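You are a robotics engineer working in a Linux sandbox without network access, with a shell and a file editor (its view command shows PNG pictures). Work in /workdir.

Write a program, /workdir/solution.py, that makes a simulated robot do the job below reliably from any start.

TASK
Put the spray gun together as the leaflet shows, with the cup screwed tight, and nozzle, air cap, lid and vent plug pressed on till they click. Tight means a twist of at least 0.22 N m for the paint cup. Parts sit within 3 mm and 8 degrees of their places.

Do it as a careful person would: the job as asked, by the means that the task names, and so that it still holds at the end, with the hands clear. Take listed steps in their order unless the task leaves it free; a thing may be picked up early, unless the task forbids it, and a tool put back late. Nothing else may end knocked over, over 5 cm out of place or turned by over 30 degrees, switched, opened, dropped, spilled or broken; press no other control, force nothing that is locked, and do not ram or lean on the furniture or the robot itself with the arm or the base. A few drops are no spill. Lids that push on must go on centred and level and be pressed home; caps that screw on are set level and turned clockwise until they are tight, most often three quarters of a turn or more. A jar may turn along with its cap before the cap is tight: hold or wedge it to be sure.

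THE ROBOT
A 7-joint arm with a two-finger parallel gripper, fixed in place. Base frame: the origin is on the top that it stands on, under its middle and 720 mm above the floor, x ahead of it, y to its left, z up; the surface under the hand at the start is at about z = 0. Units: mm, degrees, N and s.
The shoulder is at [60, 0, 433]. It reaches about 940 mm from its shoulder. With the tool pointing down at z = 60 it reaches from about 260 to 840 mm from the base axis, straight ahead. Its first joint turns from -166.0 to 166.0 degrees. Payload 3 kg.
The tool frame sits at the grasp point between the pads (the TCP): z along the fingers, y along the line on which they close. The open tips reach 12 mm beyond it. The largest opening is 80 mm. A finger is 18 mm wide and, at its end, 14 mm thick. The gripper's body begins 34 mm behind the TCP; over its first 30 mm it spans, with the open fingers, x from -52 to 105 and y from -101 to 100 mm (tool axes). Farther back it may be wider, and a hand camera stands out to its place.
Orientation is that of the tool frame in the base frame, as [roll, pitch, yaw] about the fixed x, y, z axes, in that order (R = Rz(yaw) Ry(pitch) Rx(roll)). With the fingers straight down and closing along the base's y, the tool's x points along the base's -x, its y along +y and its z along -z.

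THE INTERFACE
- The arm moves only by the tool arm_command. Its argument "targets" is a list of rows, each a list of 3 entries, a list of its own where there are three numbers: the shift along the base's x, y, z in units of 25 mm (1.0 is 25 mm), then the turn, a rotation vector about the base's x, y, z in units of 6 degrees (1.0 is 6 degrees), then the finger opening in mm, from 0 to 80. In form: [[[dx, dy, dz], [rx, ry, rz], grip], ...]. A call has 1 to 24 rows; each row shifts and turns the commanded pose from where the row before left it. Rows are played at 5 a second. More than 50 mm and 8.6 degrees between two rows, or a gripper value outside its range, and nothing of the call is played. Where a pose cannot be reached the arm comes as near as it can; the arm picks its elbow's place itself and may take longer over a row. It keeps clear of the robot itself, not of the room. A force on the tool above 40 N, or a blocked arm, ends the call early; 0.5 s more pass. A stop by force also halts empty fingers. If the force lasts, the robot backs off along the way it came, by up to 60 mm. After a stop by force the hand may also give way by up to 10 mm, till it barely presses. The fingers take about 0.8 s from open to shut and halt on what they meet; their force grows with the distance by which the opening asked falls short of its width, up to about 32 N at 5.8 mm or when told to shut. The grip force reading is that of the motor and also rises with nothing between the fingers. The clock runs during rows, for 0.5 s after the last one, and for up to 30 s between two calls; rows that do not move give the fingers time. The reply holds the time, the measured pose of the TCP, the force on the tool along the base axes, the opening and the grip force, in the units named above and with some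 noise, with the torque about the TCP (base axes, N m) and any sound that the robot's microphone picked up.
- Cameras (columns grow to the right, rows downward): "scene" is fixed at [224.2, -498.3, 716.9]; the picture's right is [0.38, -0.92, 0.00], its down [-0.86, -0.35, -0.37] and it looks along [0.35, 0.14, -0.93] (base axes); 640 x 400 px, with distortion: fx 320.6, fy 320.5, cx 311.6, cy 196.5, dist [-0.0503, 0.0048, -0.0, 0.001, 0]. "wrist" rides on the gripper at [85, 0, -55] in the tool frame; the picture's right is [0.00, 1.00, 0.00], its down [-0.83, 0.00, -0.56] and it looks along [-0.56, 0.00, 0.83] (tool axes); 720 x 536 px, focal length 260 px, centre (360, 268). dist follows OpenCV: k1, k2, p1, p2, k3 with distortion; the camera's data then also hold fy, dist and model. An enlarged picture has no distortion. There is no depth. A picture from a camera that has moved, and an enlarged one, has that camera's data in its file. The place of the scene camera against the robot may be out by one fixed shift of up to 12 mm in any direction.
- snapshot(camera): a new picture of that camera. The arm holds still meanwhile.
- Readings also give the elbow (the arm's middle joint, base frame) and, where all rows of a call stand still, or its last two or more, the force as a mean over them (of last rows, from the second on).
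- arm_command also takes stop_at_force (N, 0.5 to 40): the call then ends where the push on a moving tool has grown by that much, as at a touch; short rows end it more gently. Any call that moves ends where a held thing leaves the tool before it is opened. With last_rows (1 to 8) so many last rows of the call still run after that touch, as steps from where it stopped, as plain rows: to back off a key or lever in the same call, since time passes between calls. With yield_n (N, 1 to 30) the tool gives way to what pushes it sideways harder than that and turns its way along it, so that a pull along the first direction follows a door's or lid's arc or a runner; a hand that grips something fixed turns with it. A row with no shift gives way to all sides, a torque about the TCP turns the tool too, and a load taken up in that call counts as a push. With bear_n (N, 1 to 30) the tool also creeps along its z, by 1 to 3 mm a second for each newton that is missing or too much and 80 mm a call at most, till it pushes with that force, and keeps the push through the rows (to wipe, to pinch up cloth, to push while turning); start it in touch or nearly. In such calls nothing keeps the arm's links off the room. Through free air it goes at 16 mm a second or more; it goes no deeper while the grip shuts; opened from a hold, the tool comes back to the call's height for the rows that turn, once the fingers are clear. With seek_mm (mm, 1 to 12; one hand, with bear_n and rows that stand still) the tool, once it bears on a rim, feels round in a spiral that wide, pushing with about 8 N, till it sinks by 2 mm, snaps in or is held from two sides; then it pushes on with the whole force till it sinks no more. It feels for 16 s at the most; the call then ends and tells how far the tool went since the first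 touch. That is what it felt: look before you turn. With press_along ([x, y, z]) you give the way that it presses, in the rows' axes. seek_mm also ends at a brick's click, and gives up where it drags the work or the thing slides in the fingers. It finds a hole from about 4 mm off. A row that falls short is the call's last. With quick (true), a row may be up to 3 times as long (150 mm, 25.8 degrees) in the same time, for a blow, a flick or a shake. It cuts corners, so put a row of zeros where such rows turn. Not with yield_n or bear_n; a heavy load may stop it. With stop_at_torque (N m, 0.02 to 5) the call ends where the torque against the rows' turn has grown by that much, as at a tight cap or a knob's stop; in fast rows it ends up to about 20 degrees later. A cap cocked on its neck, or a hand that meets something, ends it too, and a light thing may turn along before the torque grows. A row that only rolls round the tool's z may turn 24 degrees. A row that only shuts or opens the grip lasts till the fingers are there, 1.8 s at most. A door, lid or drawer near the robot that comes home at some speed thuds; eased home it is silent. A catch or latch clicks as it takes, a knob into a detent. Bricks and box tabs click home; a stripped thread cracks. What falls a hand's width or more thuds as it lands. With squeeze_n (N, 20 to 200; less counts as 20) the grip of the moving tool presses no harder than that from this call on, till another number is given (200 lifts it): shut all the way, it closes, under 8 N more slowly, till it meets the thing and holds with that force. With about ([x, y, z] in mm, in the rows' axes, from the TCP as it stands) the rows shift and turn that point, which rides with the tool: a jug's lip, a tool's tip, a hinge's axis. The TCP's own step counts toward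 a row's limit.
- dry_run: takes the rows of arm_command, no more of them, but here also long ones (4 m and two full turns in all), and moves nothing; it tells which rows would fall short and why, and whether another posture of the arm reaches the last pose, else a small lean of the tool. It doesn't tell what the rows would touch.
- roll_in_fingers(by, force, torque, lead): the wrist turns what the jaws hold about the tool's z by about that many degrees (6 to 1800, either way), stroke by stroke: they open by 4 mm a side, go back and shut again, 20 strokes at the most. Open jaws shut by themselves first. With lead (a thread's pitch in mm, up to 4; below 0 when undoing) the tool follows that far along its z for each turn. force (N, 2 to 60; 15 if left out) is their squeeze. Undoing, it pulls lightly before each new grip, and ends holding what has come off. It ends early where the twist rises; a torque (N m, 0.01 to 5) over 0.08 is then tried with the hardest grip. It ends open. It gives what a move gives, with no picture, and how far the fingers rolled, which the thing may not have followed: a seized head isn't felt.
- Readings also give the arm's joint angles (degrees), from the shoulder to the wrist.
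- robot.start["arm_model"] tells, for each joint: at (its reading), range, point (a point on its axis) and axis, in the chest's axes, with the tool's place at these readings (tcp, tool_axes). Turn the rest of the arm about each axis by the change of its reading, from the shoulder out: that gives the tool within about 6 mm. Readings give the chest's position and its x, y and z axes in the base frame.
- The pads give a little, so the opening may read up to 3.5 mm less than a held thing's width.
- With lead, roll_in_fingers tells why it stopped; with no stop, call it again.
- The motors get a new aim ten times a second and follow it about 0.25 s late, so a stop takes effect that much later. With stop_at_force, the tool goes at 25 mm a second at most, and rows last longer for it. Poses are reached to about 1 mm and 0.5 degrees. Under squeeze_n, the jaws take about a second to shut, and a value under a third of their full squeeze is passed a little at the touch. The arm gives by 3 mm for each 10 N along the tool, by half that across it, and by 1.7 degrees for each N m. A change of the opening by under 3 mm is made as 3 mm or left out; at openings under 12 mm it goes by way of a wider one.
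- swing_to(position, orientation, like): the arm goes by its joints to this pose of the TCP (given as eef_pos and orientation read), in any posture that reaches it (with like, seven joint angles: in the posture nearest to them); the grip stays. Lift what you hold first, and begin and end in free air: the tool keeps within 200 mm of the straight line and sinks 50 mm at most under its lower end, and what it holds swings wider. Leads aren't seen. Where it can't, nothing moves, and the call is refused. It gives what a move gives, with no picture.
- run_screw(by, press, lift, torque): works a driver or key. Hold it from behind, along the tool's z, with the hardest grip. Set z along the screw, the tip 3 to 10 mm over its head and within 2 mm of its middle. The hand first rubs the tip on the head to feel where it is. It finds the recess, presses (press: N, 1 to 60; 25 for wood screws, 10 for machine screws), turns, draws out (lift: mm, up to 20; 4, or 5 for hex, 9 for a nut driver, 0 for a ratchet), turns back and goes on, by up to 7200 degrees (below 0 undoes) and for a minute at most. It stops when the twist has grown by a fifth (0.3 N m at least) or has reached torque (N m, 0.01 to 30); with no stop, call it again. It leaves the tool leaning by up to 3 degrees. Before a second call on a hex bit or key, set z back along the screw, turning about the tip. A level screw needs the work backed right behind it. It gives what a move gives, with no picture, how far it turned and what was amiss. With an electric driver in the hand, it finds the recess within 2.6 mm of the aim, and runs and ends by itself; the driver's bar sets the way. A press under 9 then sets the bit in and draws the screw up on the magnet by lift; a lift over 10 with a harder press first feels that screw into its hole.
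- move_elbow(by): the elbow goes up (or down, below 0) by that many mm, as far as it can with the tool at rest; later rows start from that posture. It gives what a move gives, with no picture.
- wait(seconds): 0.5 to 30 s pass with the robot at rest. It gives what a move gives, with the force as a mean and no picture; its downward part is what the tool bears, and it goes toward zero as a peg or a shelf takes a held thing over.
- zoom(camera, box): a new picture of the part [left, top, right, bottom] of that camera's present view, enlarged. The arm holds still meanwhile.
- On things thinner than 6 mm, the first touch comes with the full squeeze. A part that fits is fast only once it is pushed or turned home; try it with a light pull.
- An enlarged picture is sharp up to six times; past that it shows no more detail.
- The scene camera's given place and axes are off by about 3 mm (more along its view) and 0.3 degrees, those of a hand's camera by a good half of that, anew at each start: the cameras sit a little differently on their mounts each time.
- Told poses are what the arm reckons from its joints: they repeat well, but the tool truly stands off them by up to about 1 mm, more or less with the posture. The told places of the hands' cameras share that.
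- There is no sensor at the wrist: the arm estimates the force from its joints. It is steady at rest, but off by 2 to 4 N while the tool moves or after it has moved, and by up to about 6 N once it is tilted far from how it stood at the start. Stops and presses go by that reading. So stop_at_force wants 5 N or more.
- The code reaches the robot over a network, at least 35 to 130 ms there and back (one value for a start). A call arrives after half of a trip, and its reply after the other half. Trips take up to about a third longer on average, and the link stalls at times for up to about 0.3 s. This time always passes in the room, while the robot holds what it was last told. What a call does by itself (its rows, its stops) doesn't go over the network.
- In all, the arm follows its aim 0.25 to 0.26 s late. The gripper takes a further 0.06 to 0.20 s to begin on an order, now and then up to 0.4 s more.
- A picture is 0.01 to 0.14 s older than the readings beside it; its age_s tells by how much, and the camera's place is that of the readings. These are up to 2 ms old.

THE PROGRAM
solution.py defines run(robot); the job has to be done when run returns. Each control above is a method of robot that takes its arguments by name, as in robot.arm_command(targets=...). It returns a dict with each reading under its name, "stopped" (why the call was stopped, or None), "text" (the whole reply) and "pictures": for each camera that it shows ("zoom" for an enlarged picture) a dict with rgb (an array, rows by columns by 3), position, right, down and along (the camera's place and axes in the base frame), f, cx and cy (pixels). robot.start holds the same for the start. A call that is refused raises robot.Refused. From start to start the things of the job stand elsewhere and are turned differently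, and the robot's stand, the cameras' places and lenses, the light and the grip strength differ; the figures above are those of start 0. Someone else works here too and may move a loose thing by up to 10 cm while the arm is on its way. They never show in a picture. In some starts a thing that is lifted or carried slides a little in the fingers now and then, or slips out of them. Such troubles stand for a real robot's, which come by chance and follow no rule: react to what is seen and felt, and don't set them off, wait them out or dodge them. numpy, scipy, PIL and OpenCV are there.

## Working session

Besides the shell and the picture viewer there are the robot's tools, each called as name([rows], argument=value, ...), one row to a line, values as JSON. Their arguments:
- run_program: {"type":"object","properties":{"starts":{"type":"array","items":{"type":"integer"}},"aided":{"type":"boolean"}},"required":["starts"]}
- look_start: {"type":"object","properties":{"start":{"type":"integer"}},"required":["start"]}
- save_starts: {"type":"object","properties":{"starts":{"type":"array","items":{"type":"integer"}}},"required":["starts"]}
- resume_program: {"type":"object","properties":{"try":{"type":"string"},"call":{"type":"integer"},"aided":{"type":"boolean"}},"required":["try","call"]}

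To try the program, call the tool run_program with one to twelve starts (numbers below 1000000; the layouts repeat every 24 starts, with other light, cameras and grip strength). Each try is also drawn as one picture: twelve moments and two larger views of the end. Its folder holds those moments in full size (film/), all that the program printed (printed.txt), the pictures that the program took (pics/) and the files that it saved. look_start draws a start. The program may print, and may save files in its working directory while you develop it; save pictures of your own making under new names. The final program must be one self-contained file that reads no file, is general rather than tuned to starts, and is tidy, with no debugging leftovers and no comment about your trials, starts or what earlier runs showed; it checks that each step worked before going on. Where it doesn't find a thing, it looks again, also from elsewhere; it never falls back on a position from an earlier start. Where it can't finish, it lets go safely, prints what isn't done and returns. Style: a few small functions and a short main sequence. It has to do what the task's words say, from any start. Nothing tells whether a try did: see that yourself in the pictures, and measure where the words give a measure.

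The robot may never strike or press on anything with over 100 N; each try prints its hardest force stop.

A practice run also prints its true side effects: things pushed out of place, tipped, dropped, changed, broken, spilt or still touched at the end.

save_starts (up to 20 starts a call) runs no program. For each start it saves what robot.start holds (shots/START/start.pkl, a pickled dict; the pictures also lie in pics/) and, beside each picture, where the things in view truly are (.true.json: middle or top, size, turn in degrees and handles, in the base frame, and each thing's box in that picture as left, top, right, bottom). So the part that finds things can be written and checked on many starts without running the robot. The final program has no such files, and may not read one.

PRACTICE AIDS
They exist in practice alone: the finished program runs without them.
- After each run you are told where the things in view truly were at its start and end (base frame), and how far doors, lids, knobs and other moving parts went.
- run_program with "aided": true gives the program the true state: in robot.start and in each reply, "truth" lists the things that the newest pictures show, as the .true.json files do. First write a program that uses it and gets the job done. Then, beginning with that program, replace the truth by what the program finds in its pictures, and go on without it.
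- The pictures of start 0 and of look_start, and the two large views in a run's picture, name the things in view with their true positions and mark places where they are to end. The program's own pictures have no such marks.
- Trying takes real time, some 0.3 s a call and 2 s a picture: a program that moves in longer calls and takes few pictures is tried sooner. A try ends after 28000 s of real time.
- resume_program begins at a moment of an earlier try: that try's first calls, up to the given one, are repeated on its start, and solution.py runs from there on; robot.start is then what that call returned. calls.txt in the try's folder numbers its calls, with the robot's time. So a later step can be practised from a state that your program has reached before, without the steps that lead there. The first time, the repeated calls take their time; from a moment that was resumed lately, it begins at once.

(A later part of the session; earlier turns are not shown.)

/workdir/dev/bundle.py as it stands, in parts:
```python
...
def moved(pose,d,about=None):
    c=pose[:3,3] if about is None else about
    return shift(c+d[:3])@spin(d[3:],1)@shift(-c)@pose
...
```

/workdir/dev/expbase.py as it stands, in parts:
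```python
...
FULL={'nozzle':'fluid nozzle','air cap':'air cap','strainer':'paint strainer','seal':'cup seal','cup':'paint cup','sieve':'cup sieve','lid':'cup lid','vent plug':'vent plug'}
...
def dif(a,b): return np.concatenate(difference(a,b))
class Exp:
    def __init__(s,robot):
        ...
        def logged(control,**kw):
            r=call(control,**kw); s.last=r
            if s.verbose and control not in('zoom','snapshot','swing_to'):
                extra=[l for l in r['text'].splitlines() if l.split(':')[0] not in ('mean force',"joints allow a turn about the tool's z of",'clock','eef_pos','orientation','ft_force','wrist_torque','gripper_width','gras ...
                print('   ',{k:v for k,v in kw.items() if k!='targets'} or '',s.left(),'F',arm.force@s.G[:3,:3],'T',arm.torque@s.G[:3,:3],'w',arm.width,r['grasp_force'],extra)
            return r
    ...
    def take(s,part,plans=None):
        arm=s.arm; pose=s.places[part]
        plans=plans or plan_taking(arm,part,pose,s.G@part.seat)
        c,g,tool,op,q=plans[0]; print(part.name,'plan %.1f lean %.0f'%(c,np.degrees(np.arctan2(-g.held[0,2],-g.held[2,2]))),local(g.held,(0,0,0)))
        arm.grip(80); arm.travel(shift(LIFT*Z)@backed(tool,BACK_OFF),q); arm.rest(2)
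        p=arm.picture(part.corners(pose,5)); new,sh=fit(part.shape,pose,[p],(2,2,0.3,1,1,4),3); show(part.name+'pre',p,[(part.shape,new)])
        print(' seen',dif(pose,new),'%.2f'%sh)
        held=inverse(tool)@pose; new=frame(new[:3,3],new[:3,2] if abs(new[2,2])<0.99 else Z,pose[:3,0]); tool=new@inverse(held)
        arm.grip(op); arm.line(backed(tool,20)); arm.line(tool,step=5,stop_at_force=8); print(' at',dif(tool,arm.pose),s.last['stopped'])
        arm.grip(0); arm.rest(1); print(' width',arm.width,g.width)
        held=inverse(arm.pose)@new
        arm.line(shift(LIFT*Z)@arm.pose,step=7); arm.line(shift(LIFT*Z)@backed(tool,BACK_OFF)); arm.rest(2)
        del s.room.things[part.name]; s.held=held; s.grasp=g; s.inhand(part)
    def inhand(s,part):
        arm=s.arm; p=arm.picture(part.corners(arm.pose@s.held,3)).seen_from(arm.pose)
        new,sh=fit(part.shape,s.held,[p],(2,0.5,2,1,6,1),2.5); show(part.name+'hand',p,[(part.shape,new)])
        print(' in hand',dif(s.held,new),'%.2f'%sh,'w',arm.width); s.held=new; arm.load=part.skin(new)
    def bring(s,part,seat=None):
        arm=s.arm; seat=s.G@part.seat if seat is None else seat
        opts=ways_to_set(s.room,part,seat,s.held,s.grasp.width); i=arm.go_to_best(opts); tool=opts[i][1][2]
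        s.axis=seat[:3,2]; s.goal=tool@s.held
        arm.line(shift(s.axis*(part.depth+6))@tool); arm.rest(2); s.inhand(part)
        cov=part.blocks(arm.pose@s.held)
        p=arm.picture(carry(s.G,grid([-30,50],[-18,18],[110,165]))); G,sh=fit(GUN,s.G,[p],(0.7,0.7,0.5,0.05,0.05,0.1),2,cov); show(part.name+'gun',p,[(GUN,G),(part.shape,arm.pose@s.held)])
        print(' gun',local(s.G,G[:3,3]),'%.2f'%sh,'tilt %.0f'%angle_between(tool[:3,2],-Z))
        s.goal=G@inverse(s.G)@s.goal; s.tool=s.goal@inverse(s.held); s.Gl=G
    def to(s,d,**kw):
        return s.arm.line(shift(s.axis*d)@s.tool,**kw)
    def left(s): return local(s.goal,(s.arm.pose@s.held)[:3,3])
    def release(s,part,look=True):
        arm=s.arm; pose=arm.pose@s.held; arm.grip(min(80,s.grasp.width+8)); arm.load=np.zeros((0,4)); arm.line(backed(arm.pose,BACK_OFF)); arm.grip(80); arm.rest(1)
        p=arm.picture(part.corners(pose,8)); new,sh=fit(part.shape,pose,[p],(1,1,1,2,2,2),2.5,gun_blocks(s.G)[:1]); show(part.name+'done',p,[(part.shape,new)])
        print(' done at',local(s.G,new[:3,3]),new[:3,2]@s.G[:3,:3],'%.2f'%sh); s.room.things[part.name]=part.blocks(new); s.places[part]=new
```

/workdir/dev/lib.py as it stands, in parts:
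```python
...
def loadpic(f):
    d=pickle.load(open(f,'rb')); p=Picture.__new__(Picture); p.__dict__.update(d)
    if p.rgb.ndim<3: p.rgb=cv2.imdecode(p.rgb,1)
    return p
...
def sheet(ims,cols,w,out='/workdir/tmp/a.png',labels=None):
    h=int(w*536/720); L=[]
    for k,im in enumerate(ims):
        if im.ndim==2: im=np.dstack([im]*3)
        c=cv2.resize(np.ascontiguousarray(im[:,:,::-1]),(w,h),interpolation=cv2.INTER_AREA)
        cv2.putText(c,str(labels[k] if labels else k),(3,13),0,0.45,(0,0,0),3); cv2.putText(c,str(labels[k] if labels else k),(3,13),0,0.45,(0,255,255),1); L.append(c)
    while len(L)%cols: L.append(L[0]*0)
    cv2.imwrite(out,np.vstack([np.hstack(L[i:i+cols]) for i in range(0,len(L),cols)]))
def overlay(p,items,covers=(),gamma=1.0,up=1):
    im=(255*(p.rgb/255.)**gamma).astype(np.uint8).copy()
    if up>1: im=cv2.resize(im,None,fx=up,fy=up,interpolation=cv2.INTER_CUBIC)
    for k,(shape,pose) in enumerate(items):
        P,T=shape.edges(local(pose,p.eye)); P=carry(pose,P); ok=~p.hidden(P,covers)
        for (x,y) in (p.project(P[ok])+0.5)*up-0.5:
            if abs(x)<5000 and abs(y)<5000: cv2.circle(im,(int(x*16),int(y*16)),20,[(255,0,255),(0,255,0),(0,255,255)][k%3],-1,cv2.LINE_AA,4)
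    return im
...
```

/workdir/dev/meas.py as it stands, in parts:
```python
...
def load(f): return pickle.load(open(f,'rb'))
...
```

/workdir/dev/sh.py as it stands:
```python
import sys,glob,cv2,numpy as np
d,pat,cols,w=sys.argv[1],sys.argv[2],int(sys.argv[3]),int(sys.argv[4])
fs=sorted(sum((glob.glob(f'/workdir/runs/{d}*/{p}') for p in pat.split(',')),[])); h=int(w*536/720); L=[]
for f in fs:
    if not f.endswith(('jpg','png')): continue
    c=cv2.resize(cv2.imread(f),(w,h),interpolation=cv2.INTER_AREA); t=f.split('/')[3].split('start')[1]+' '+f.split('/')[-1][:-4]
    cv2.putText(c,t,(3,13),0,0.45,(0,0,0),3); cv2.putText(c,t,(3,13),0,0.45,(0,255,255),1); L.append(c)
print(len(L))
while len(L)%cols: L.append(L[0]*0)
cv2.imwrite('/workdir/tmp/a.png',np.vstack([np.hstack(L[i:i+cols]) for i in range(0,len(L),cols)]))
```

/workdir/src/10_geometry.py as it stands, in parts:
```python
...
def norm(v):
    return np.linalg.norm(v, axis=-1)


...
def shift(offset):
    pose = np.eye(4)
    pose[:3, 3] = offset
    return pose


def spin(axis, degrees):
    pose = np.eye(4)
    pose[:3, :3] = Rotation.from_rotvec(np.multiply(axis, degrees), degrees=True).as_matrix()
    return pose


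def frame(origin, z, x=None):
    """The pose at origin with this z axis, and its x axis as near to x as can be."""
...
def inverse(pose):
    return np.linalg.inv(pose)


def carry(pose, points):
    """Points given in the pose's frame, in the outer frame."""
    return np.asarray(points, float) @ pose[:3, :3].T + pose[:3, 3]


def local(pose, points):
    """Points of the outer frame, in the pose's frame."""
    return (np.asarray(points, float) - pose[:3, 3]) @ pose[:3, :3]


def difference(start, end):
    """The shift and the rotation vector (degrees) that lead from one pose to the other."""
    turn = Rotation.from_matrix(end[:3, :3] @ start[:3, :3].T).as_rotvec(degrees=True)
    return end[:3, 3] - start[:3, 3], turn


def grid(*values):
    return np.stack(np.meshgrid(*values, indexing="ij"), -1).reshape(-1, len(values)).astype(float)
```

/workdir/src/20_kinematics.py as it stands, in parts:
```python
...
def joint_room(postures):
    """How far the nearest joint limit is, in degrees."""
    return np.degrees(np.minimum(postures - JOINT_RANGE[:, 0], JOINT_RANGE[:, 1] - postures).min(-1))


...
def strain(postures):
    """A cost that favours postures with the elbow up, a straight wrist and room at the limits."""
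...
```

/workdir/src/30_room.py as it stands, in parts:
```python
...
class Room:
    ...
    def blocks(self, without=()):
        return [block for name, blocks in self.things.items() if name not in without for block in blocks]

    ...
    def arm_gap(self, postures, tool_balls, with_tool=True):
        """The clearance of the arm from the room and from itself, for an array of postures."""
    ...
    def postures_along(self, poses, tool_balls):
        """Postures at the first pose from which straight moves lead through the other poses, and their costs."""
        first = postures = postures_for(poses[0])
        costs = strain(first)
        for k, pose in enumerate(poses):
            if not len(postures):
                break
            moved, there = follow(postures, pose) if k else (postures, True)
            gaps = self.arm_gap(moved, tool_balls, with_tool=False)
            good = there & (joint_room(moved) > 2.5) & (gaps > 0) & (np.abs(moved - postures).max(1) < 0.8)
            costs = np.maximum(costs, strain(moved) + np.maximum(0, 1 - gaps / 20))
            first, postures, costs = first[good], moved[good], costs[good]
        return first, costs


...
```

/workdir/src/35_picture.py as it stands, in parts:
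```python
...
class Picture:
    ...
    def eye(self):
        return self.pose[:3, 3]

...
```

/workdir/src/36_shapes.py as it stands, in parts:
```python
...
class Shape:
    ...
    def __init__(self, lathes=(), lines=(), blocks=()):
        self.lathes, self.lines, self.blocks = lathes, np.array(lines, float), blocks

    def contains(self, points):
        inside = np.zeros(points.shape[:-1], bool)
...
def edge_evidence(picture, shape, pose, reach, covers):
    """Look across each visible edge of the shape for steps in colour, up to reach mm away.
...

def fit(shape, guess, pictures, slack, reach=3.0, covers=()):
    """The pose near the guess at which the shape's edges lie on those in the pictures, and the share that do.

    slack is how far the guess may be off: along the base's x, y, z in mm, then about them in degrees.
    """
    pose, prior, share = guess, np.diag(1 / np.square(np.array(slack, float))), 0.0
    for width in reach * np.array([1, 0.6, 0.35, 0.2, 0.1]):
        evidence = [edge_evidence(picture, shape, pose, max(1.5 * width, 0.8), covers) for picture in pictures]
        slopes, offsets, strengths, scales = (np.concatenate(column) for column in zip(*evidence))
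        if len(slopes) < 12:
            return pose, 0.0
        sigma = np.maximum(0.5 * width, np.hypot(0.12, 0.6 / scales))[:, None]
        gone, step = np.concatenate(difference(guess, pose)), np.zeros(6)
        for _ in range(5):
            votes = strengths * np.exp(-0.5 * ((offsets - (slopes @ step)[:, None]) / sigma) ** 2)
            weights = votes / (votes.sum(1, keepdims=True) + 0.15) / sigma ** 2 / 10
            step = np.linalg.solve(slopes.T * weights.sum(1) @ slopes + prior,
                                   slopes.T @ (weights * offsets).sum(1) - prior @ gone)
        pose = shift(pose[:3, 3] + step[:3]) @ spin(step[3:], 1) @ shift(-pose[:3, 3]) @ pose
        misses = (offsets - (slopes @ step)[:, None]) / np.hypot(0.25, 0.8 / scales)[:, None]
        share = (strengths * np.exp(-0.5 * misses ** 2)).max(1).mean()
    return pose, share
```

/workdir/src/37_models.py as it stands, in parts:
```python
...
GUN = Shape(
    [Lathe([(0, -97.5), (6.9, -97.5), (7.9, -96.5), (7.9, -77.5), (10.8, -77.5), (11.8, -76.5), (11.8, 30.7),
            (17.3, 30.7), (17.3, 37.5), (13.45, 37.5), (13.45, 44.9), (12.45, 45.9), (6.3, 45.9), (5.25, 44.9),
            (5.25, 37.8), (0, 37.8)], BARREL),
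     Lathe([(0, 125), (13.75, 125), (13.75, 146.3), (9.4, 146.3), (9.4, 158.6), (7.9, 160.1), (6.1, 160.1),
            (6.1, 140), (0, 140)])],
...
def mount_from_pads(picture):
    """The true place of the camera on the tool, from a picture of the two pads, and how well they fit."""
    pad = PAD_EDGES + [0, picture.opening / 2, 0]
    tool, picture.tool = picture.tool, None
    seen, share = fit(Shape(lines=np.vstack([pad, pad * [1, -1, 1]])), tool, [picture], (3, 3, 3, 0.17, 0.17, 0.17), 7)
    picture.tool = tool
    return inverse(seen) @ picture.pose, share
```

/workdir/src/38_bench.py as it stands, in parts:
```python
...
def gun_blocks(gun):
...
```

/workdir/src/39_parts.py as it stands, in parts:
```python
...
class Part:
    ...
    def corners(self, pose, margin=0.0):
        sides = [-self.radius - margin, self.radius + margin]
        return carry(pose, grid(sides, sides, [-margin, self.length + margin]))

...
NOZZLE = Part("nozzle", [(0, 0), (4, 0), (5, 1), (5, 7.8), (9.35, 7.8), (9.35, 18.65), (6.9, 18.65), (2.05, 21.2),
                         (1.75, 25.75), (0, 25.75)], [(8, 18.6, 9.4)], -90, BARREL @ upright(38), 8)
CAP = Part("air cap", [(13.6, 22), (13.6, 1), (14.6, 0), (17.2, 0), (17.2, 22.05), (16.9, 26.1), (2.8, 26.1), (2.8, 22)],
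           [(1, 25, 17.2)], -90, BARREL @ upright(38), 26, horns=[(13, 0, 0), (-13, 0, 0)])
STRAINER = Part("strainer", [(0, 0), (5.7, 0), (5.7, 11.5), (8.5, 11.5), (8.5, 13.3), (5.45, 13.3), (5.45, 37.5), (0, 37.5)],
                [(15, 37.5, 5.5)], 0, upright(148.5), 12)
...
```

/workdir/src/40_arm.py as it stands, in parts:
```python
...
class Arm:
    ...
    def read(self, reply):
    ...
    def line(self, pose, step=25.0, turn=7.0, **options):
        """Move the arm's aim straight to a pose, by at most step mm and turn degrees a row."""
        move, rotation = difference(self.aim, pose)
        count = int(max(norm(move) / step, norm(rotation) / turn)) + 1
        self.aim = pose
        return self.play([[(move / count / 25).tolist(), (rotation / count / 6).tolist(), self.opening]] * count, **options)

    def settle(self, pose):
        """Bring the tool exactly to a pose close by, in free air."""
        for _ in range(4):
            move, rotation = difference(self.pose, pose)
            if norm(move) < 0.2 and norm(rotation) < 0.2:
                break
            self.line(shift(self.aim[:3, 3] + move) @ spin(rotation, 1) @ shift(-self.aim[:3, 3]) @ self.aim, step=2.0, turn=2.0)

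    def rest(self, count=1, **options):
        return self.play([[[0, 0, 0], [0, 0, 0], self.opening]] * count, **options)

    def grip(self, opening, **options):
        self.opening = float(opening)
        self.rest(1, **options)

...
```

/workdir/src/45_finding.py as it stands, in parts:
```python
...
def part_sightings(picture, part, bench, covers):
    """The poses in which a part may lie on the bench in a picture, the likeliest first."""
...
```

run_program(starts=[2], aided=true)

```text
start 2: the program ran to its end; ended at 154 s after 136 calls; force stops 2, the hardest at 43 N; side effects: none; picture: runs/014_start2/film.png
truly, at the start (base frame, mm): paint strainer middle [623.0, 392.0, 19.0], turned 113.0 degrees; cup seal middle [681.0, 337.0, 29.0], turned -135.0 degrees; cup sieve middle [414.0, 68.0, 16.0], turned -171.0 degrees; fluid nozzle middle [364.0, -29.0, 28.0], turned -45.0 degrees; air cap middle [310.0, -83.0, 35.0], turned 45.0 degrees; paint cup middle [595.0, 267.0, 24.0], turned -24.0 degrees; cup lid middle [437.0, -163.0, 18.0], turned -120.0 degrees; vent plug middle [418.0, 178.0, 8.0], turned 150.0 degrees
truly, at the end (base frame, mm): paint strainer middle [528.0, 107.0, 168.0], turned 101.0 degrees; cup seal middle [681.0, 337.0, 29.0], turned -135.0 degrees; cup sieve middle [414.0, 68.0, 16.0], turned -171.0 degrees; air cap middle [488.0, 66.0, 123.0], turned 62.0 degrees; paint cup middle [595.0, 267.0, 24.0], turned -24.0 degrees; cup lid middle [437.0, -163.0, 18.0], turned -120.0 degrees; vent plug middle [418.0, 178.0, 8.0], turned 150.0 degrees; spray gun leaflet middle [809.0, -78.0, 133.0], turned -135.0 degrees
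24  0.25] w 29.4 23.0 ['stops so far: 1, the hardest at 40 N']
     [-0.53 -1.57 21.96] F [32.18 -1.2   4.98] T [-0.25 -0.22  0.19] w 29.4 22.6 ['stops so far: 1, the hardest at 40 N']
     [-0.6  -1.6  21.76] F [34.93 -1.41  5.98] T [-0.27 -0.23  0.21] w 29.4 22.8 ['stops so far: 1, the hardest at 40 N']
     [-0.6  -1.35 22.06] F [ 3.25  2.83 -0.4 ] T [-0.23 -0.04  0.01] w 29.4 23.1 ['stops so far: 2, the hardest at 43 N', 'stopped in row 3: the force on the tool passed its limit at 43 N (the readings are from after the stop); the commanded pose is now the measured one']
     [-0.6  -1.35 22.06] F [ 3.39  2.69 -0.1 ] T [-0.25 -0.02 -0.01] w 29.4 22.9 ['stops so far: 2, the hardest at 43 N']
 in hand [ 0.48 -0.17  1.29  0.05  0.86  0.01] 0.16 w 29.4
 done at [ 59.7   -0.07 122.79] [1.   0.02 0.03] 0.21
strainer plan 0.2 lean 0 [ 0.   0.  29.5]
 seen [ 0.32 -0.37 -0.11  0.4   0.75 -0.01] 0.85
 at [ 0.18 -0.23 -0.14  0.43 -0.25  0.1 ] None
 width 10.9 11.0
 in hand [-1.18 -0.39  1.07  0.07  1.71 -0.  ] 0.77 w 10.9
 in hand [ 0.34 -0.17  0.12  0.24  0.34 -0.01] 0.79 w 10.9
 gun [-0.25  0.62  0.94] 0.70 tilt 2
     [-0.07 -0.25 15.36] F [-0.85 -0.    0.8 ] T [ 0.06 -0.1   0.17] w 10.9 22.6 ['stops so far: 2, the hardest at 43 N']
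     [-0.39  0.37 14.94] F [-1.63  0.92 -0.2 ] T [-0.02 -0.18  0.15] w 10.9 22.9 ['stops so far: 2, the hardest at 43 N']
     [ 0.16 -0.13 14.96] F [-1.2   0.64 -0.2 ] T [-0.13 -0.15  0.05] w 10.9 23.4 ['stops so far: 2, the hardest at 43 N']
     [ 0.09 -0.38 15.84] F [ 0.71  0.99 -0.8 ] T [-0.06 -0.01  0.05] w 10.9 23.3 ['stops so far: 2, the hardest at 43 N']
    {'stop_at_force': 8} [-0.13 -0.09 10.74] F [0.78 1.2  1.3 ] T [-0.15  0.11  0.05] w 10.9 23.0 ['stops so far: 2, the hardest at 43 N', "stopped in row 10: the force on the tool changed by as much as was asked; the commanded pose now lies on the row's line, as far along as the tool got"]
     [-0.25  0.12 10.54] F [1.06 0.35 3.3 ] T [-0.17  0.1   0.04] w 10.9 23.1 ['stops so far: 2, the hardest at 43 N']
     [-0.3   0.32 10.34] F [ 1.77 -0.21  5.8 ] T [-0.2   0.08  0.02] w 10.9 22.8 ['stops so far: 2, the hardest at 43 N']
     [-0.35  0.34 10.25] F [ 3.19 -3.61 11.4 ] T [-0.24  0.08  0.04] w 10.9 23.2 ['stops so far: 2, the hardest at 43 N']
     [-0.62  0.6  10.04] F [0.92 1.2  1.  ] T [-0.09  0.08  0.02] w 10.9 23.4 ['stops so far: 2, the hardest at 43 N']
 in hand [-0.29  0.3  -0.27  0.08 -0.59 -0.  ] 0.72 w 10.9
 done at [ -0.45  -0.33 159.3 ] [0.01 0.02 1.  ] 0.31
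```

```bash
cd /workdir; cut -c1-230 runs/014_start2/printed.txt
```

```text
layout 2
gun [ 0.69 -2.23 -1.08 -0.01  0.03 -0.  ] 0.6128356302015977 0.859115793986779
nozzle plan 2.9 lean -90 [ 0.  -6.  18.6]
 seen [-0.5  -0.51 -0.11  0.43 -0.43  0.05] 0.78
 at [-0.32  0.01 -0.29  0.21 -0.07 -0.15] None
 width 17.9 18.8
 in hand [-0.3  -0.25  0.48 -0.    0.12 -0.11] 0.76 w 17.9
 in hand [ 0.42 -0.16  0.03  0.   -0.47 -0.04] 0.78 w 17.9
 gun [0.32 0.1  1.05] 0.80 tilt 0
     [-0.19 -0.86 10.88] F [-0.21  0.07 -1.3 ] T [-0.03 -0.06  0.23] w 17.9 23.0 []
     [-0.51  0.34 11.02] F [-1.2  -0.07 -1.7 ] T [-0.   -0.24 -0.01] w 17.9 23.3 []
     [ 0.57 -0.06 10.52] F [-1.34  0.21 -1.8 ] T [ 0.01 -0.18  0.03] w 17.9 22.8 []
     [ 0.5   0.04 10.45] F [-1.34  0.21 -1.8 ] T [ 0.01 -0.18  0.05] w 17.9 22.6 []
    {'stop_at_force': 8} [-0.1  -0.06  6.6 ] F [ 0.21  0.92 -1.2 ] T [ 0.06 -0.1   0.02] w 17.9 23.3 ["stopped in row 9: the force on the tool changed by as much as was asked; the commanded pose now lies on the row's line, as far 
     [-0.1  -0.02  6.56] F [ 2.26  0.42 -2.7 ] T [ 0.03 -0.08  0.1 ] w 17.9 22.8 []
     [-0.04  0.01  6.44] F [ 7.99  1.49 -1.4 ] T [ 0.06 -0.09  0.11] w 17.9 23.1 []
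     [-0.05 -0.02  6.17] F [11.1   0.21 -0.01] T [ 0.06 -0.11  0.13] w 17.9 23.4 []
     [-0.19 -0.12  5.25] F [15.2   1.91  0.39] T [-0.08 -0.08 -0.02] w 17.9 23.6 []
     [-0.05 -0.16  4.27] F [17.4   0.71  1.09] T [-0.02 -0.04  0.  ] w 17.9 23.2 []
     [-0.13 -1.39  2.51] F [18.81  0.28  0.89] T [-0.06 -0.14 -0.05] w 17.9 22.2 []
     [-0.13 -1.39  1.81] F [19.37  0.85 -0.11] T [ 0.04 -0.18 -0.02] w 17.9 23.1 []
     [ 0.01 -1.59  0.25] F [19.45  1.2   0.69] T [ 0.   -0.21  0.06] w 17.9 23.0 []
     [-0.23 -1.58 -1.66] F [18.88  1.34  1.19] T [-0.02 -0.04  0.16] w 17.9 22.7 []
     [-0.27 -1.59 -1.66] F [22.84  0.49  2.29] T [ 0.   -0.    0.22] w 17.9 23.6 []
     [-0.27 -1.52 -1.65] F [29.13  1.56  4.19] T [0.01 0.05 0.31] w 17.9 23.6 []
     [-0.23 -1.52 -1.72] F [31.61  0.78  4.98] T [0.02 0.05 0.36] w 17.9 23.2 []
     [-0.26 -1.52 -1.72] F [2.12 0.85 1.2 ] T [-0.04  0.08  0.16] w 17.9 22.4 ['stops so far: 1, the hardest at 40 N', 'stopped in row 3: the force on the tool passed its limit at 40 N (the readings are from after the stop); the c
     [-0.26 -1.62 -1.72] F [0.99 0.99 0.7 ] T [-0.04  0.11  0.17] w 17.9 23.2 ['stops so far: 1, the hardest at 40 N']
 in hand [ 2.25  0.02  0.17 -0.02 -4.92  0.19] 0.63 w 17.9
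 done at [ 40.22   0.21 125.06] [ 1.   -0.02 -0.07] 0.62
air cap plan 0.9 lean -90 [ 0.  -6.  15.4]
 seen [ 2.13  2.55  0.1   0.11  0.   -1.21] 0.17
 at [ 0.3  -0.11  0.11 -0.05  0.05  0.31] None
 width 29.4 34.4
 in hand [-0.05  0.21 -2.18 -0.1  -3.68  0.34] 0.18 w 29.4
 in hand [-0.34 -0.24  0.3   0.01  0.25 -0.09] 0.21 w 29.4
 gun [-0.36 -0.09  0.85] 0.50 tilt 11
     [ 0.26  1.06 26.58] F [ 4.03 -4.31 -3.3 ] T [ 0.12 -0.18  0.12] w 29.4 22.9 ['stops so far: 1, the hardest at 40 N']
     [ 0.43  0.96 26.59] F [-0.14 -5.94 -0.6 ] T [ 0.09 -0.04  0.15] w 29.4 22.6 ['stops so far: 1, the hardest at 40 N']
     [ 0.42  1.26 28.36] F [-1.49 -3.04 -1.9 ] T [-0.08 -0.1   0.09] w 29.4 23.5 ['stops so far: 1, the hardest at 40 N']
     [ 0.18 -0.42 28.52] F [-0.85 -3.54  1.  ] T [-0.04  0.01  0.14] w 29.4 23.1 ['stops so far: 1, the hardest at 40 N']
    {'stop_at_force': 8} [-0.19 -0.8  26.84] F [4.24 0.85 0.5 ] T [-0.1   0.06  0.01] w 29.4 22.7 ['stops so far: 1, the hardest at 40 N', "stopped in row 8: the force on the tool changed by as much as was asked; the commanded pos
     [-0.06 -0.8  26.14] F [ 5.37 -0.85  1.9 ] T [-0.12  0.01  0.1 ] w 29.4 22.9 ['stops so far: 1, the hardest at 40 N']
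     [-0.07 -0.85 26.16] F [10.18 -1.13  3.29] T [-0.1  -0.03  0.11] w 29.4 23.0 ['stops so far: 1, the hardest at 40 N']
     [-0.11 -0.97 25.6 ] F [15.13 -3.11  4.19] T [-0.04 -0.09  0.13] w 29.4 23.3 ['stops so far: 1, the hardest at 40 N']
     [-0.11 -1.37 24.33] F [16.34 -0.78  2.79] T [-0.08 -0.21  0.18] w 29.4 23.1 ['stops so far: 1, the hardest at 40 N']
     [-0.18 -1.6  23.7 ] F [17.25 -0.99  2.99] T [-0.14 -0.23  0.11] w 29.4 23.6 ['stops so far: 1, the hardest at 40 N']
     [-0.18 -1.62 22.44] F [21.07 -0.28  1.79] T [-0.3  -0.25  0.2 ] w 29.4 23.1 ['stops so far: 1, the hardest at 40 N']
     [-0.25 -1.62 22.23] F [23.34 -1.13  2.69] T [-0.3  -0.25  0.23] w 29.4 22.7 ['stops so far: 1, the hardest at 40 N']
     [-0.33 -1.65 22.02] F [29.98 -2.55  4.88] T [-0.3  -0.24  0.25] w 29.4 23.0 ['stops so far: 1, the hardest at 40 N']
     [-0.53 -1.57 21.96] F [32.18 -1.2   4.98] T [-0.25 -0.22  0.19] w 29.4 22.6 ['stops so far: 1, the hardest at 40 N']
     [-0.6  -1.6  21.76] F [34.93 -1.41  5.98] T [-0.27 -0.23  0.21] w 29.4 22.8 ['stops so far: 1, the hardest at 40 N']
     [-0.6  -1.35 22.06] F [ 3.25  2.83 -0.4 ] T [-0.23 -0.04  0.01] w 29.4 23.1 ['stops so far: 2, the hardest at 43 N', 'stopped in row 3: the force on the tool passed its limit at 43 N (the readings are from after the stop); th
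     [-0.6  -1.35 22.06] F [ 3.39  2.69 -0.1 ] T [-0.25 -0.02 -0.01] w 29.4 22.9 ['stops so far: 2, the hardest at 43 N']
 in hand [ 0.48 -0.17  1.29  0.05  0.86  0.01] 0.16 w 29.4
 done at [ 59.7   -0.07 122.79] [1.   0.02 0.03] 0.21
strainer plan 0.2 lean 0 [ 0.   0.  29.5]
 seen [ 0.32 -0.37 -0.11  0.4   0.75 -0.01] 0.85
 at [ 0.18 -0.23 -0.14  0.43 -0.25  0.1 ] None
 width 10.9 11.0
 in hand [-1.18 -0.39  1.07  0.07  1.71 -0.  ] 0.77 w 10.9
 in hand [ 0.34 -0.17  0.12  0.24  0.34 -0.01] 0.79 w 10.9
 gun [-0.25  0.62  0.94] 0.70 tilt 2
     [-0.07 -0.25 15.36] F [-0.85 -0.    0.8 ] T [ 0.06 -0.1   0.17] w 10.9 22.6 ['stops so far: 2, the hardest at 43 N']
     [-0.39  0.37 14.94] F [-1.63  0.92 -0.2 ] T [-0.02 -0.18  0.15] w 10.9 22.9 ['stops so far: 2, the hardest at 43 N']
     [ 0.16 -0.13 14.96] F [-1.2   0.64 -0.2 ] T [-0.13 -0.15  0.05] w 10.9 23.4 ['stops so far: 2, the hardest at 43 N']
     [ 0.09 -0.38 15.84] F [ 0.71  0.99 -0.8 ] T [-0.06 -0.01  0.05] w 10.9 23.3 ['stops so far: 2, the hardest at 43 N']
    {'stop_at_force': 8} [-0.13 -0.09 10.74] F [0.78 1.2  1.3 ] T [-0.15  0.11  0.05] w 10.9 23.0 ['stops so far: 2, the hardest at 43 N', "stopped in row 10: the force on the tool changed by as much as was asked; the commanded po
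     [-0.25  0.12 10.54] F [1.06 0.35 3.3 ] T [-0.17  0.1   0.04] w 10.9 23.1 ['stops so far: 2, the hardest at 43 N']
     [-0.3   0.32 10.34] F [ 1.77 -0.21  5.8 ] T [-0.2   0.08  0.02] w 10.9 22.8 ['stops so far: 2, the hardest at 43 N']
     [-0.35  0.34 10.25] F [ 3.19 -3.61 11.4 ] T [-0.24  0.08  0.04] w 10.9 23.2 ['stops so far: 2, the hardest at 43 N']
     [-0.62  0.6  10.04] F [0.92 1.2  1.  ] T [-0.09  0.08  0.02] w 10.9 23.4 ['stops so far: 2, the hardest at 43 N']
 in hand [-0.29  0.3  -0.27  0.08 -0.59 -0.  ] 0.72 w 10.9
 done at [ -0.45  -0.33 159.3 ] [0.01 0.02 1.  ] 0.31
```

```bash
cd /workdir; export OMP_NUM_THREADS=1 OPENBLAS_NUM_THREADS=1; python3 dev/sh.py 014 'v0[4-9]*.jpg,v1[0-2]*.jpg' 5 380; cat > tmp/t5.py <<'E'
exec(open('/workdir/dev/lib.py').read())
d=glob.glob('/workdir/runs/014*')[0]; G=pickle.load(open(d+'/G.pkl','rb'))
fs=sorted(glob.glob(d+'/gun?.pkl'))+sorted(glob.glob(d+'/v*gun.pkl'))+sorted(glob.glob(d+'/v*done.pkl'))
P=[loadpic(f) for f in fs]
for f,p in zip(fs,P):
    g,sh=fit(GUN,G,[p],(3,3,3,0.05,0.05,0.3),2.5); print(f.split('/')[-1],local(G,g[:3,3]),'%.2f'%sh,'eye',local(G,p.eye),'f',p.f)
for r in (4,2,1): g,sh=fit(GUN,G,P[:3],(3,3,3,0.05,0.05,2),r); print(local(G,g[:3,3]),sh)
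sheet([overlay(p,[(GUN,G)]) for p in P[:3]],3,640,'/workdir/tmp/b.png')
E
python3 tmp/t5.py
```

```text
9
gun0.pkl [-0.35  0.73  1.15] 0.73 eye [  0.21  82.81 267.1 ] f 569.8
gun3.pkl [0.55 0.06 1.12] 0.67 eye [ 83.17  -2.91 267.15] f 567.9
gun6.pkl [-0.27 -0.65  0.97] 0.72 eye [ -2.83 -86.28 266.78] f 567.9
v04_nozzlegun.pkl [0.98 0.09 1.28] 0.62 eye [155.99  -1.   181.52] f 772.3
v10_aircapgun.pkl [ 0.1  -0.14  1.05] 0.29 eye [168.    10.39 184.28] f 915.4
v16_strainergun.pkl [-0.3   0.84  1.22] 0.66 eye [  3.76  88.54 245.2 ] f 897.6
v06_nozzledone.pkl [0.87 0.14 1.41] 0.60 eye [138.62  -1.67 224.53] f 1168.1
v12_aircapdone.pkl [-1.12  0.15  0.13] 0.28 eye [150.3   17.49 228.11] f 833.1
v18_strainerdone.pkl [-0.49  0.47  1.42] 0.67 eye [  0.04  90.36 279.83] f 948.7
[ 0.06 -0.01 -0.  ] 0.6133203007099632
[ 0.08 -0.01 -0.  ] 0.6138930265144676
[ 0.08 -0.01 -0.  ] 0.6137485647058418
```

View /workdir/tmp/a.png

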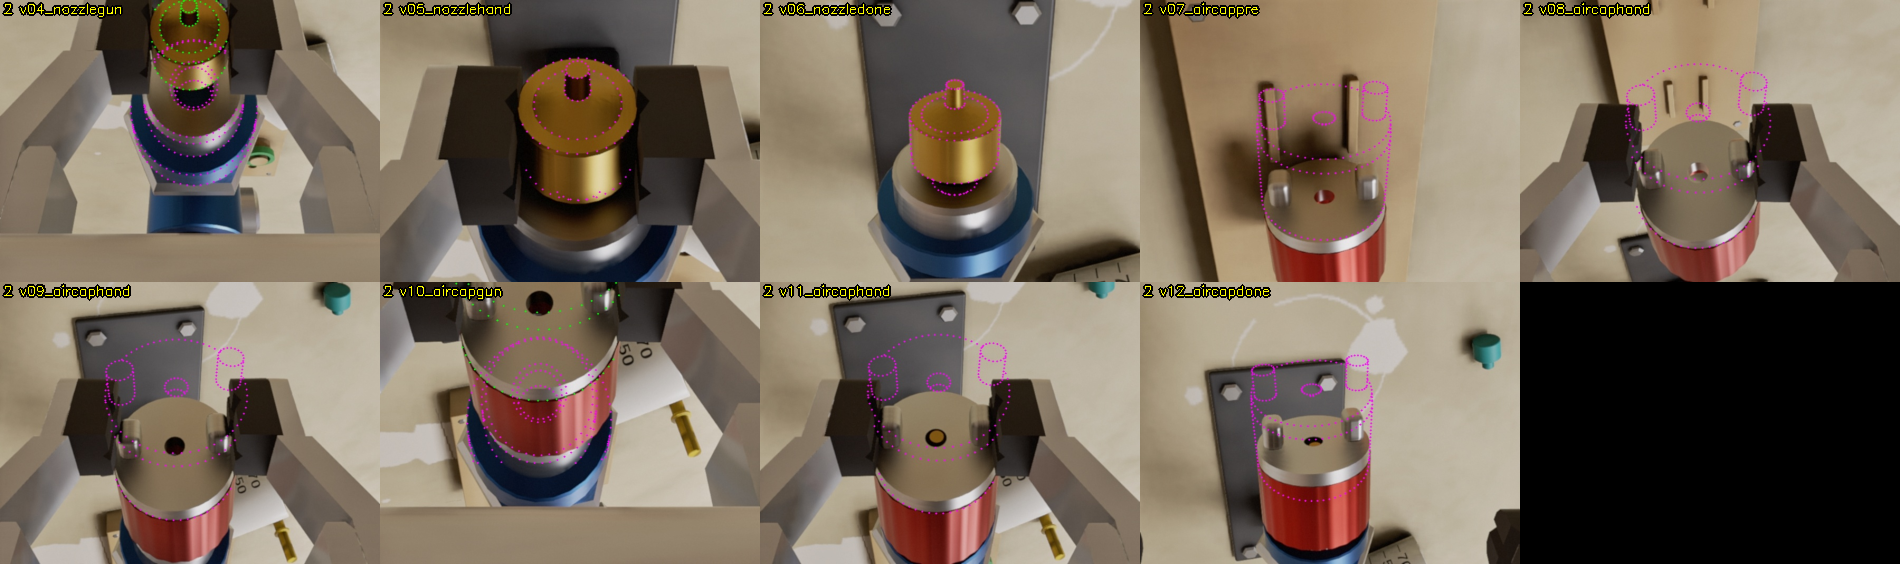

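View /workdir/tmp/b.png

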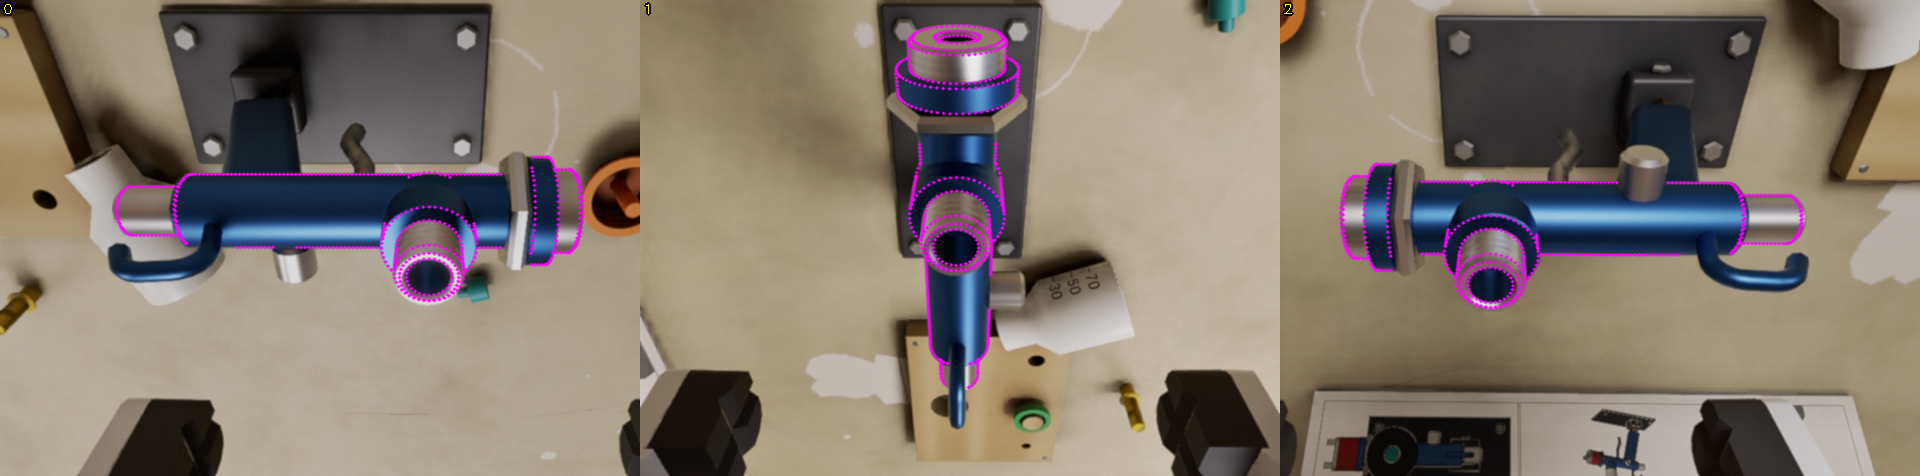

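```bash
cd /workdir; export OMP_NUM_THREADS=1 OPENBLAS_NUM_THREADS=1; python3 - <<'E'
s=open('src/36_shapes.py').read()
i=s.index('def fit(')
s=s[:i]+'''def fit(shape, guess, pictures, slack, reach=3.0, covers=(), size_doubt=0.03):
    """The pose near the guess at which the shape's edges lie on those in the pictures, and the share that do.

    slack is how far the guess may be off: along the base's x, y, z in mm, then about them in degrees. In each
    picture the shape may seem larger or smaller by size_doubt, so that its size says little about its distance.
    """
    sights = np.array([carry(guess, shape.middle) - picture.eye for picture in pictures]) * size_doubt
    prior = np.diag(1 / np.square(np.concatenate([slack, np.ones(len(pictures))])))
    pose, sizes, share = guess, np.zeros(len(pictures)), 0.0
    for width in reach * np.array([1, 0.6, 0.35, 0.2, 0.1]):
        evidence = [edge_evidence(picture, shape, shift(size * sight) @ pose, max(1.5 * width, 0.8), covers)
                    for picture, size, sight in zip(pictures, sizes, sights)]
        slopes, offsets, strengths, scales = (np.concatenate(column) for column in zip(*evidence))
        if len(slopes) < 12:
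            return pose, 0.0
        own_picture = np.repeat(np.eye(len(pictures)), [len(found[0]) for found in evidence], axis=0)
        slopes = np.hstack([slopes, own_picture * (slopes[:, :3] @ sights.T)])
        sigma = np.maximum(0.5 * width, np.hypot(0.12, 0.6 / scales))[:, None]
        gone, step = np.concatenate([*difference(guess, pose), sizes]), np.zeros(len(prior))
        for _ in range(5):
            votes = strengths * np.exp(-0.5 * ((offsets - (slopes @ step)[:, None]) / sigma) ** 2)
            weights = votes / (votes.sum(1, keepdims=True) + 0.15) / sigma ** 2 / 10
            step = np.linalg.solve(slopes.T * weights.sum(1) @ slopes + prior,
                                   slopes.T @ (weights * offsets).sum(1) - prior @ gone)
        pose, sizes = moved(pose, step[:3], step[3:6]), sizes + step[6:]
        misses = (offsets - (slopes @ step)[:, None]) / np.hypot(0.25, 0.8 / scales)[:, None]
        share = (strengths * np.exp(-0.5 * misses ** 2)).max(1).mean()
    return pose, share


'''
s=s.replace('''        self.lathes, self.lines, self.blocks = lathes, np.array(lines, float), blocks
''','''        self.lathes, self.lines, self.blocks = lathes, np.array(lines, float), blocks
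        self.middle = carry(lathes[0].pose, Z * lathes[0].outline[:, 1].mean()) if lathes else self.lines.mean((0, 1))
''')
open('src/36_shapes.py','w').write(s)
s=open('src/10_geometry.py').read()
s=s.replace('''def grid(''','''def moved(pose, move, turn):
    """The pose, shifted and turned about its own origin by a rotation vector (degrees)."""
    return shift(pose[:3, 3] + move) @ spin(turn, 1) @ shift(-pose[:3, 3]) @ pose


def grid(''')
open('src/10_geometry.py','w').write(s)
s=open('src/20_kinematics.py').read(); open('src/20_kinematics.py','w').write(s)
s=open('src/30_room.py').read()
s=s.replace("moved, there = follow","after, there = follow").replace("self.arm_gap(moved,","self.arm_gap(after,").replace("joint_room(moved)","joint_room(after)").replace("np.abs(moved - postures)","np.abs(after - postures)").replace("strain(moved)","strain(after)").replace("moved[good]","after[good]")
open('src/30_room.py','w').write(s)
s=open('src/37_models.py').read()
s=s.replace("(3, 3, 3, 0.17, 0.17, 0.17), 7)","(3, 3, 3, 0.17, 0.17, 0.17), 7, size_doubt=0)")
open('src/37_models.py','w').write(s)
s=open('src/40_arm.py').read()
s=s.replace("self.line(shift(self.aim[:3, 3] + move) @ spin(rotation, 1) @ shift(-self.aim[:3, 3]) @ self.aim, step=2.0, turn=2.0)","self.line(moved(self.aim, 0.7 * move, 0.7 * rotation), step=2.0, turn=2.0)").replace("norm(move) < 0.2 and norm(rotation) < 0.2","norm(move) < 0.3 and norm(rotation) < 0.4")
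open('src/40_arm.py','w').write(s)
s=open('dev/expbase.py').read()
s=s.replace("""        print(' seen',dif(pose,new),'%.2f'%sh)
""","""        print(' seen',dif(pose,new),'%.2f'%sh)
        if sh<0.5:
            S=part_sightings(arm.picture(part.corners(pose,50)),part,s.bench,gun_blocks(s.G)); print('MOVED',S[0].score,dif(pose,S[0].pose))
            s.places[part]=S[0].pose; s.room.things[part.name]=part.blocks(S[0].pose); return s.take(part)
""")
s=s.replace("(2,0.5,2,1,6,1)","(1,0.5,1,1,6,1)").replace("('mean force',","('stops so far','mean force',").replace("(0.7,0.7,0.5,0.05,0.05,0.1)","(0.5,0.5,0.3,0.05,0.05,0.1)")
s=s.replace("print(' done at',","print(' truth',[(t['name'],local(s.G,t['centre'])) for t in s.last.get('truth',[]) if t['name']==FULL[part.name]],' done at',")
s+='''    def push(s,force,most=14,step=1.2,stop=None):
        arm=s.arm; f0=arm.force@s.axis; arm.heard=''
        for k in range(most):
            move,turn=difference(arm.pose,s.tool); move-=s.axis*(move@s.axis)
            st=arm.line(moved(arm.aim,0.7*move-step*s.axis,0.5*turn),step=0.7)
            if arm.force@s.axis-f0>force or st or arm.heard or (stop is not None and s.left()[2]<stop): break
        arm.line(shift(s.axis*0.3)@arm.pose,step=2)
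'''
open('dev/expbase.py','w').write(s)
E
python3 tmp/t5.py
cat > dev/exp.py <<'E'
def run(robot):
    s=Exp(robot); arm=s.arm
    for part in (NOZZLE,CAP):
        s.verbose=False
        s.take(part); s.bring(part); s.to(part.depth+3,step=3); arm.settle(shift(s.axis*(part.depth+3))@s.tool); s.verbose=True
        arm.line(shift(-s.axis*(part.depth+6))@arm.aim,step=1,stop_at_force=8)
        s.push(12); s.verbose=False
        s.inhand(part); s.release(part)
        # push with the finger sides
        face=18.65 if part is NOZZLE else 35
        T=frame(carry(s.goal,(0,0,face+8.8))+3.2*Z,-Z,s.axis); s.tool=T; s.held=inverse(T)@s.goal
        arm.line(shift(s.axis*20+40*Z)@T); arm.grip(14); arm.line(shift(s.axis*20)@T); arm.settle(shift(s.axis*20)@T); s.verbose=True
        arm.line(shift(-s.axis*22)@arm.aim,step=2,stop_at_force=8)
        s.push(32); s.verbose=False; s.inhand(part); arm.line(shift(s.axis*15)@T); s.held=inverse(arm.pose)@s.goal; s.grasp=s.grasp._replace(width=8); s.release(part)
    part=STRAINER
    s.take(part); s.bring(part); s.to(part.depth+1.5,step=3); s.verbose=True
    arm.line(shift(s.G[:3,0]*1.5)@arm.aim)
    arm.rest(3,bear_n=8,seek_mm=3); arm.aim=arm.pose
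    arm.rest(2); s.verbose=False; s.inhand(part); s.release(part)
E
dev/build.sh dev/truthtab.py dev/leaftab.py dev/expbase.py dev/exp.py
```

```text
gun0.pkl [-0.4   0.24  0.31] 0.73 eye [  0.21  82.81 267.1 ] f 569.8
gun3.pkl [0.05 0.07 0.35] 0.67 eye [ 83.17  -2.91 267.15] f 567.9
gun6.pkl [-0.3  -0.21  0.25] 0.72 eye [ -2.83 -86.28 266.78] f 567.9
v04_nozzlegun.pkl [0.04 0.1  0.96] 0.62 eye [155.99  -1.   181.52] f 772.3
v10_aircapgun.pkl [-0.2  -0.15  0.95] 0.30 eye [168.    10.39 184.28] f 915.4
v16_strainergun.pkl [-0.38  0.24  0.42] 0.66 eye [  3.76  88.54 245.2 ] f 897.6
v06_nozzledone.pkl [-0.07  0.15  0.77] 0.60 eye [138.62  -1.67 224.53] f 1168.1
v12_aircapdone.pkl [-0.51  0.36  0.62] 0.28 eye [150.3   17.49 228.11] f 833.1
v18_strainerdone.pkl [-0.54 -0.08  0.48] 0.67 eye [  0.04  90.36 279.83] f 948.7
[-0.35  0.03 -0.18] 0.700963874493983
[-0.34  0.03 -0.18] 0.7008295043013275
[-0.34  0.03 -0.18] 0.7006389569158495
```

run_program(starts=[2], aided=true)

```text
start 2: the program ran to its end; ended at 190 s after 171 calls; force stops 0; side effects: none; picture: runs/015_start2/film.png
truly, at the start (base frame, mm): paint strainer middle [623.0, 392.0, 19.0], turned 113.0 degrees; cup seal middle [681.0, 337.0, 29.0], turned -135.0 degrees; cup sieve middle [414.0, 68.0, 16.0], turned -171.0 degrees; fluid nozzle middle [364.0, -29.0, 28.0], turned -45.0 degrees; air cap middle [310.0, -83.0, 35.0], turned 45.0 degrees; paint cup middle [595.0, 267.0, 24.0], turned -24.0 degrees; cup lid middle [437.0, -163.0, 18.0], turned -120.0 degrees; vent plug middle [418.0, 178.0, 8.0], turned 150.0 degrees
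truly, at the end (base frame, mm): paint strainer middle [529.0, 107.0, 168.0], turned 100.0 degrees; cup seal middle [681.0, 337.0, 29.0], turned -135.0 degrees; cup sieve middle [414.0, 68.0, 16.0], turned -171.0 degrees; air cap middle [490.0, 68.0, 125.0], turned 135.0 degrees; paint cup middle [595.0, 267.0, 24.0], turned -24.0 degrees; cup lid middle [437.0, -163.0, 18.0], turned -120.0 degrees; vent plug middle [418.0, 178.0, 8.0], turned 150.0 degrees; spray gun leaflet middle [809.0, -78.0, 133.0], turned -135.0 degrees
     [0.17 0.27 1.22] F [-0.57  1.27 -4.4 ] T [-0.01 -0.06 -0.01] w 33.9 22.5 []
 in hand [-0.06 -0.09 -0.31  0.17 -0.55 -0.05] 0.63 w 33.9
 truth [('air cap', array([ 55.64,  -0.11, 126.22]))]  done at [ 38.53   0.18 126.37] [ 1.    0.   -0.01] 0.68
    {'stop_at_force': 8} [-0.11  0.15  1.37] F [ 1.34 -0.78  1.9 ] T [0.04 0.06 0.03] w 13.4 0.0 ["stopped in row 12: the force on the tool changed by as much as was asked; the commanded pose now lies on the row's line, as far along as the tool got"]
     [-0.05  0.07  1.3 ] F [ 3.47 -1.06  2.2 ] T [0.01 0.08 0.04] w 13.8 0.3 []
     [ 0.02 -0.    1.38] F [ 6.01 -1.91  3.2 ] T [0.01 0.07 0.07] w 13.8 0.7 []
     [ 0.02 -0.1   1.31] F [ 9.48 -0.28  3.8 ] T [0.02 0.05 0.05] w 13.8 0.5 []
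     [-0.13 -0.1   1.24] F [14.71 -1.7   5.6 ] T [ 0.01  0.03 -0.02] w 13.8 0.4 []
     [-0.05 -0.2   1.24] F [17.54 -2.69  6.2 ] T [0.01 0.06 0.14] w 13.8 0.3 []
     [-0.04 -0.28  1.17] F [21.14 -1.06  7.3 ] T [-0.02  0.06  0.13] w 13.8 0.5 []
     [-0.12  0.03  1.22] F [24.26 -1.91  7.6 ] T [0.1  0.13 0.2 ] w 13.8 1.1 []
     [-0.05 -0.07  1.22] F [27.08 -2.9   8.7 ] T [0.11 0.13 0.2 ] w 13.8 0.2 []
     [-0.12 -0.15  1.16] F [29.63 -3.61  9.69] T [0.12 0.13 0.18] w 13.8 0.5 []
     [-0.12 -0.2   1.17] F [35.92 -2.26 11.79] T [0.11 0.16 0.22] w 13.8 0.8 []
     [-0.15 -0.3   1.38] F [ 1.98 -0.42  0.6 ] T [-0.01  0.04  0.08] w 13.4 0.1 []
 in hand [-0.31 -0.39 -0.89 -0.   -0.44  0.29] 0.80 w 13.4
 truth [('air cap', array([ 55.64,  -0.11, 126.22]))]  done at [ 37.55  -0.12 125.64] [ 1.    0.   -0.01] 0.62
strainer plan 0.3 lean 0 [ 0.   0.  29.5]
 seen [ 0.32 -0.34 -0.01  0.3   0.52 -0.01] 0.86
 at [-0.32 -0.36  0.86 -0.16 -0.48  0.3 ] None
 width 10.9 11.0
 in hand [-0.21  0.22  0.02  0.02  1.74 -0.  ] 0.77 w 10.9
 in hand [ 0.01  0.33  0.24  0.19  0.32 -0.  ] 0.79 w 10.9
 gun [-0.02 -0.09  0.03] 0.71 tilt 1
     [ 0.32 -1.99 14.2 ] F [-1.56  0.71 -1.3 ] T [-0.05 -0.15  0.04] w 10.9 23.2 []
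    {'bear_n': 8, 'seek_mm': 3} [ 0.16 -0.81  1.8 ] F [ 0.64 -0.92 -0.5 ] T [ 0.19 -0.01  0.1 ] w 10.9 23.1 ['the tool went since the first touch: [-0.2, 0.3, -10.0]', 'stopped in row 3: it sank and bears again, or is held from two sides; the commanded pose is now the measured one']
     [ 0.23 -0.69  1.8 ] F [ 0.42 -0.85 -1.1 ] T [ 0.22 -0.01  0.14] w 10.9 23.1 []
 in hand [-0.12 -0.42  0.01 -0.18 -0.1   0.  ] 0.62 w 10.9
 truth [('paint strainer', array([  0.49,  -0.11, 169.23]))]  done at [  0.06   0.26 150.26] [ 0.   -0.01  1.  ] 0.73
```

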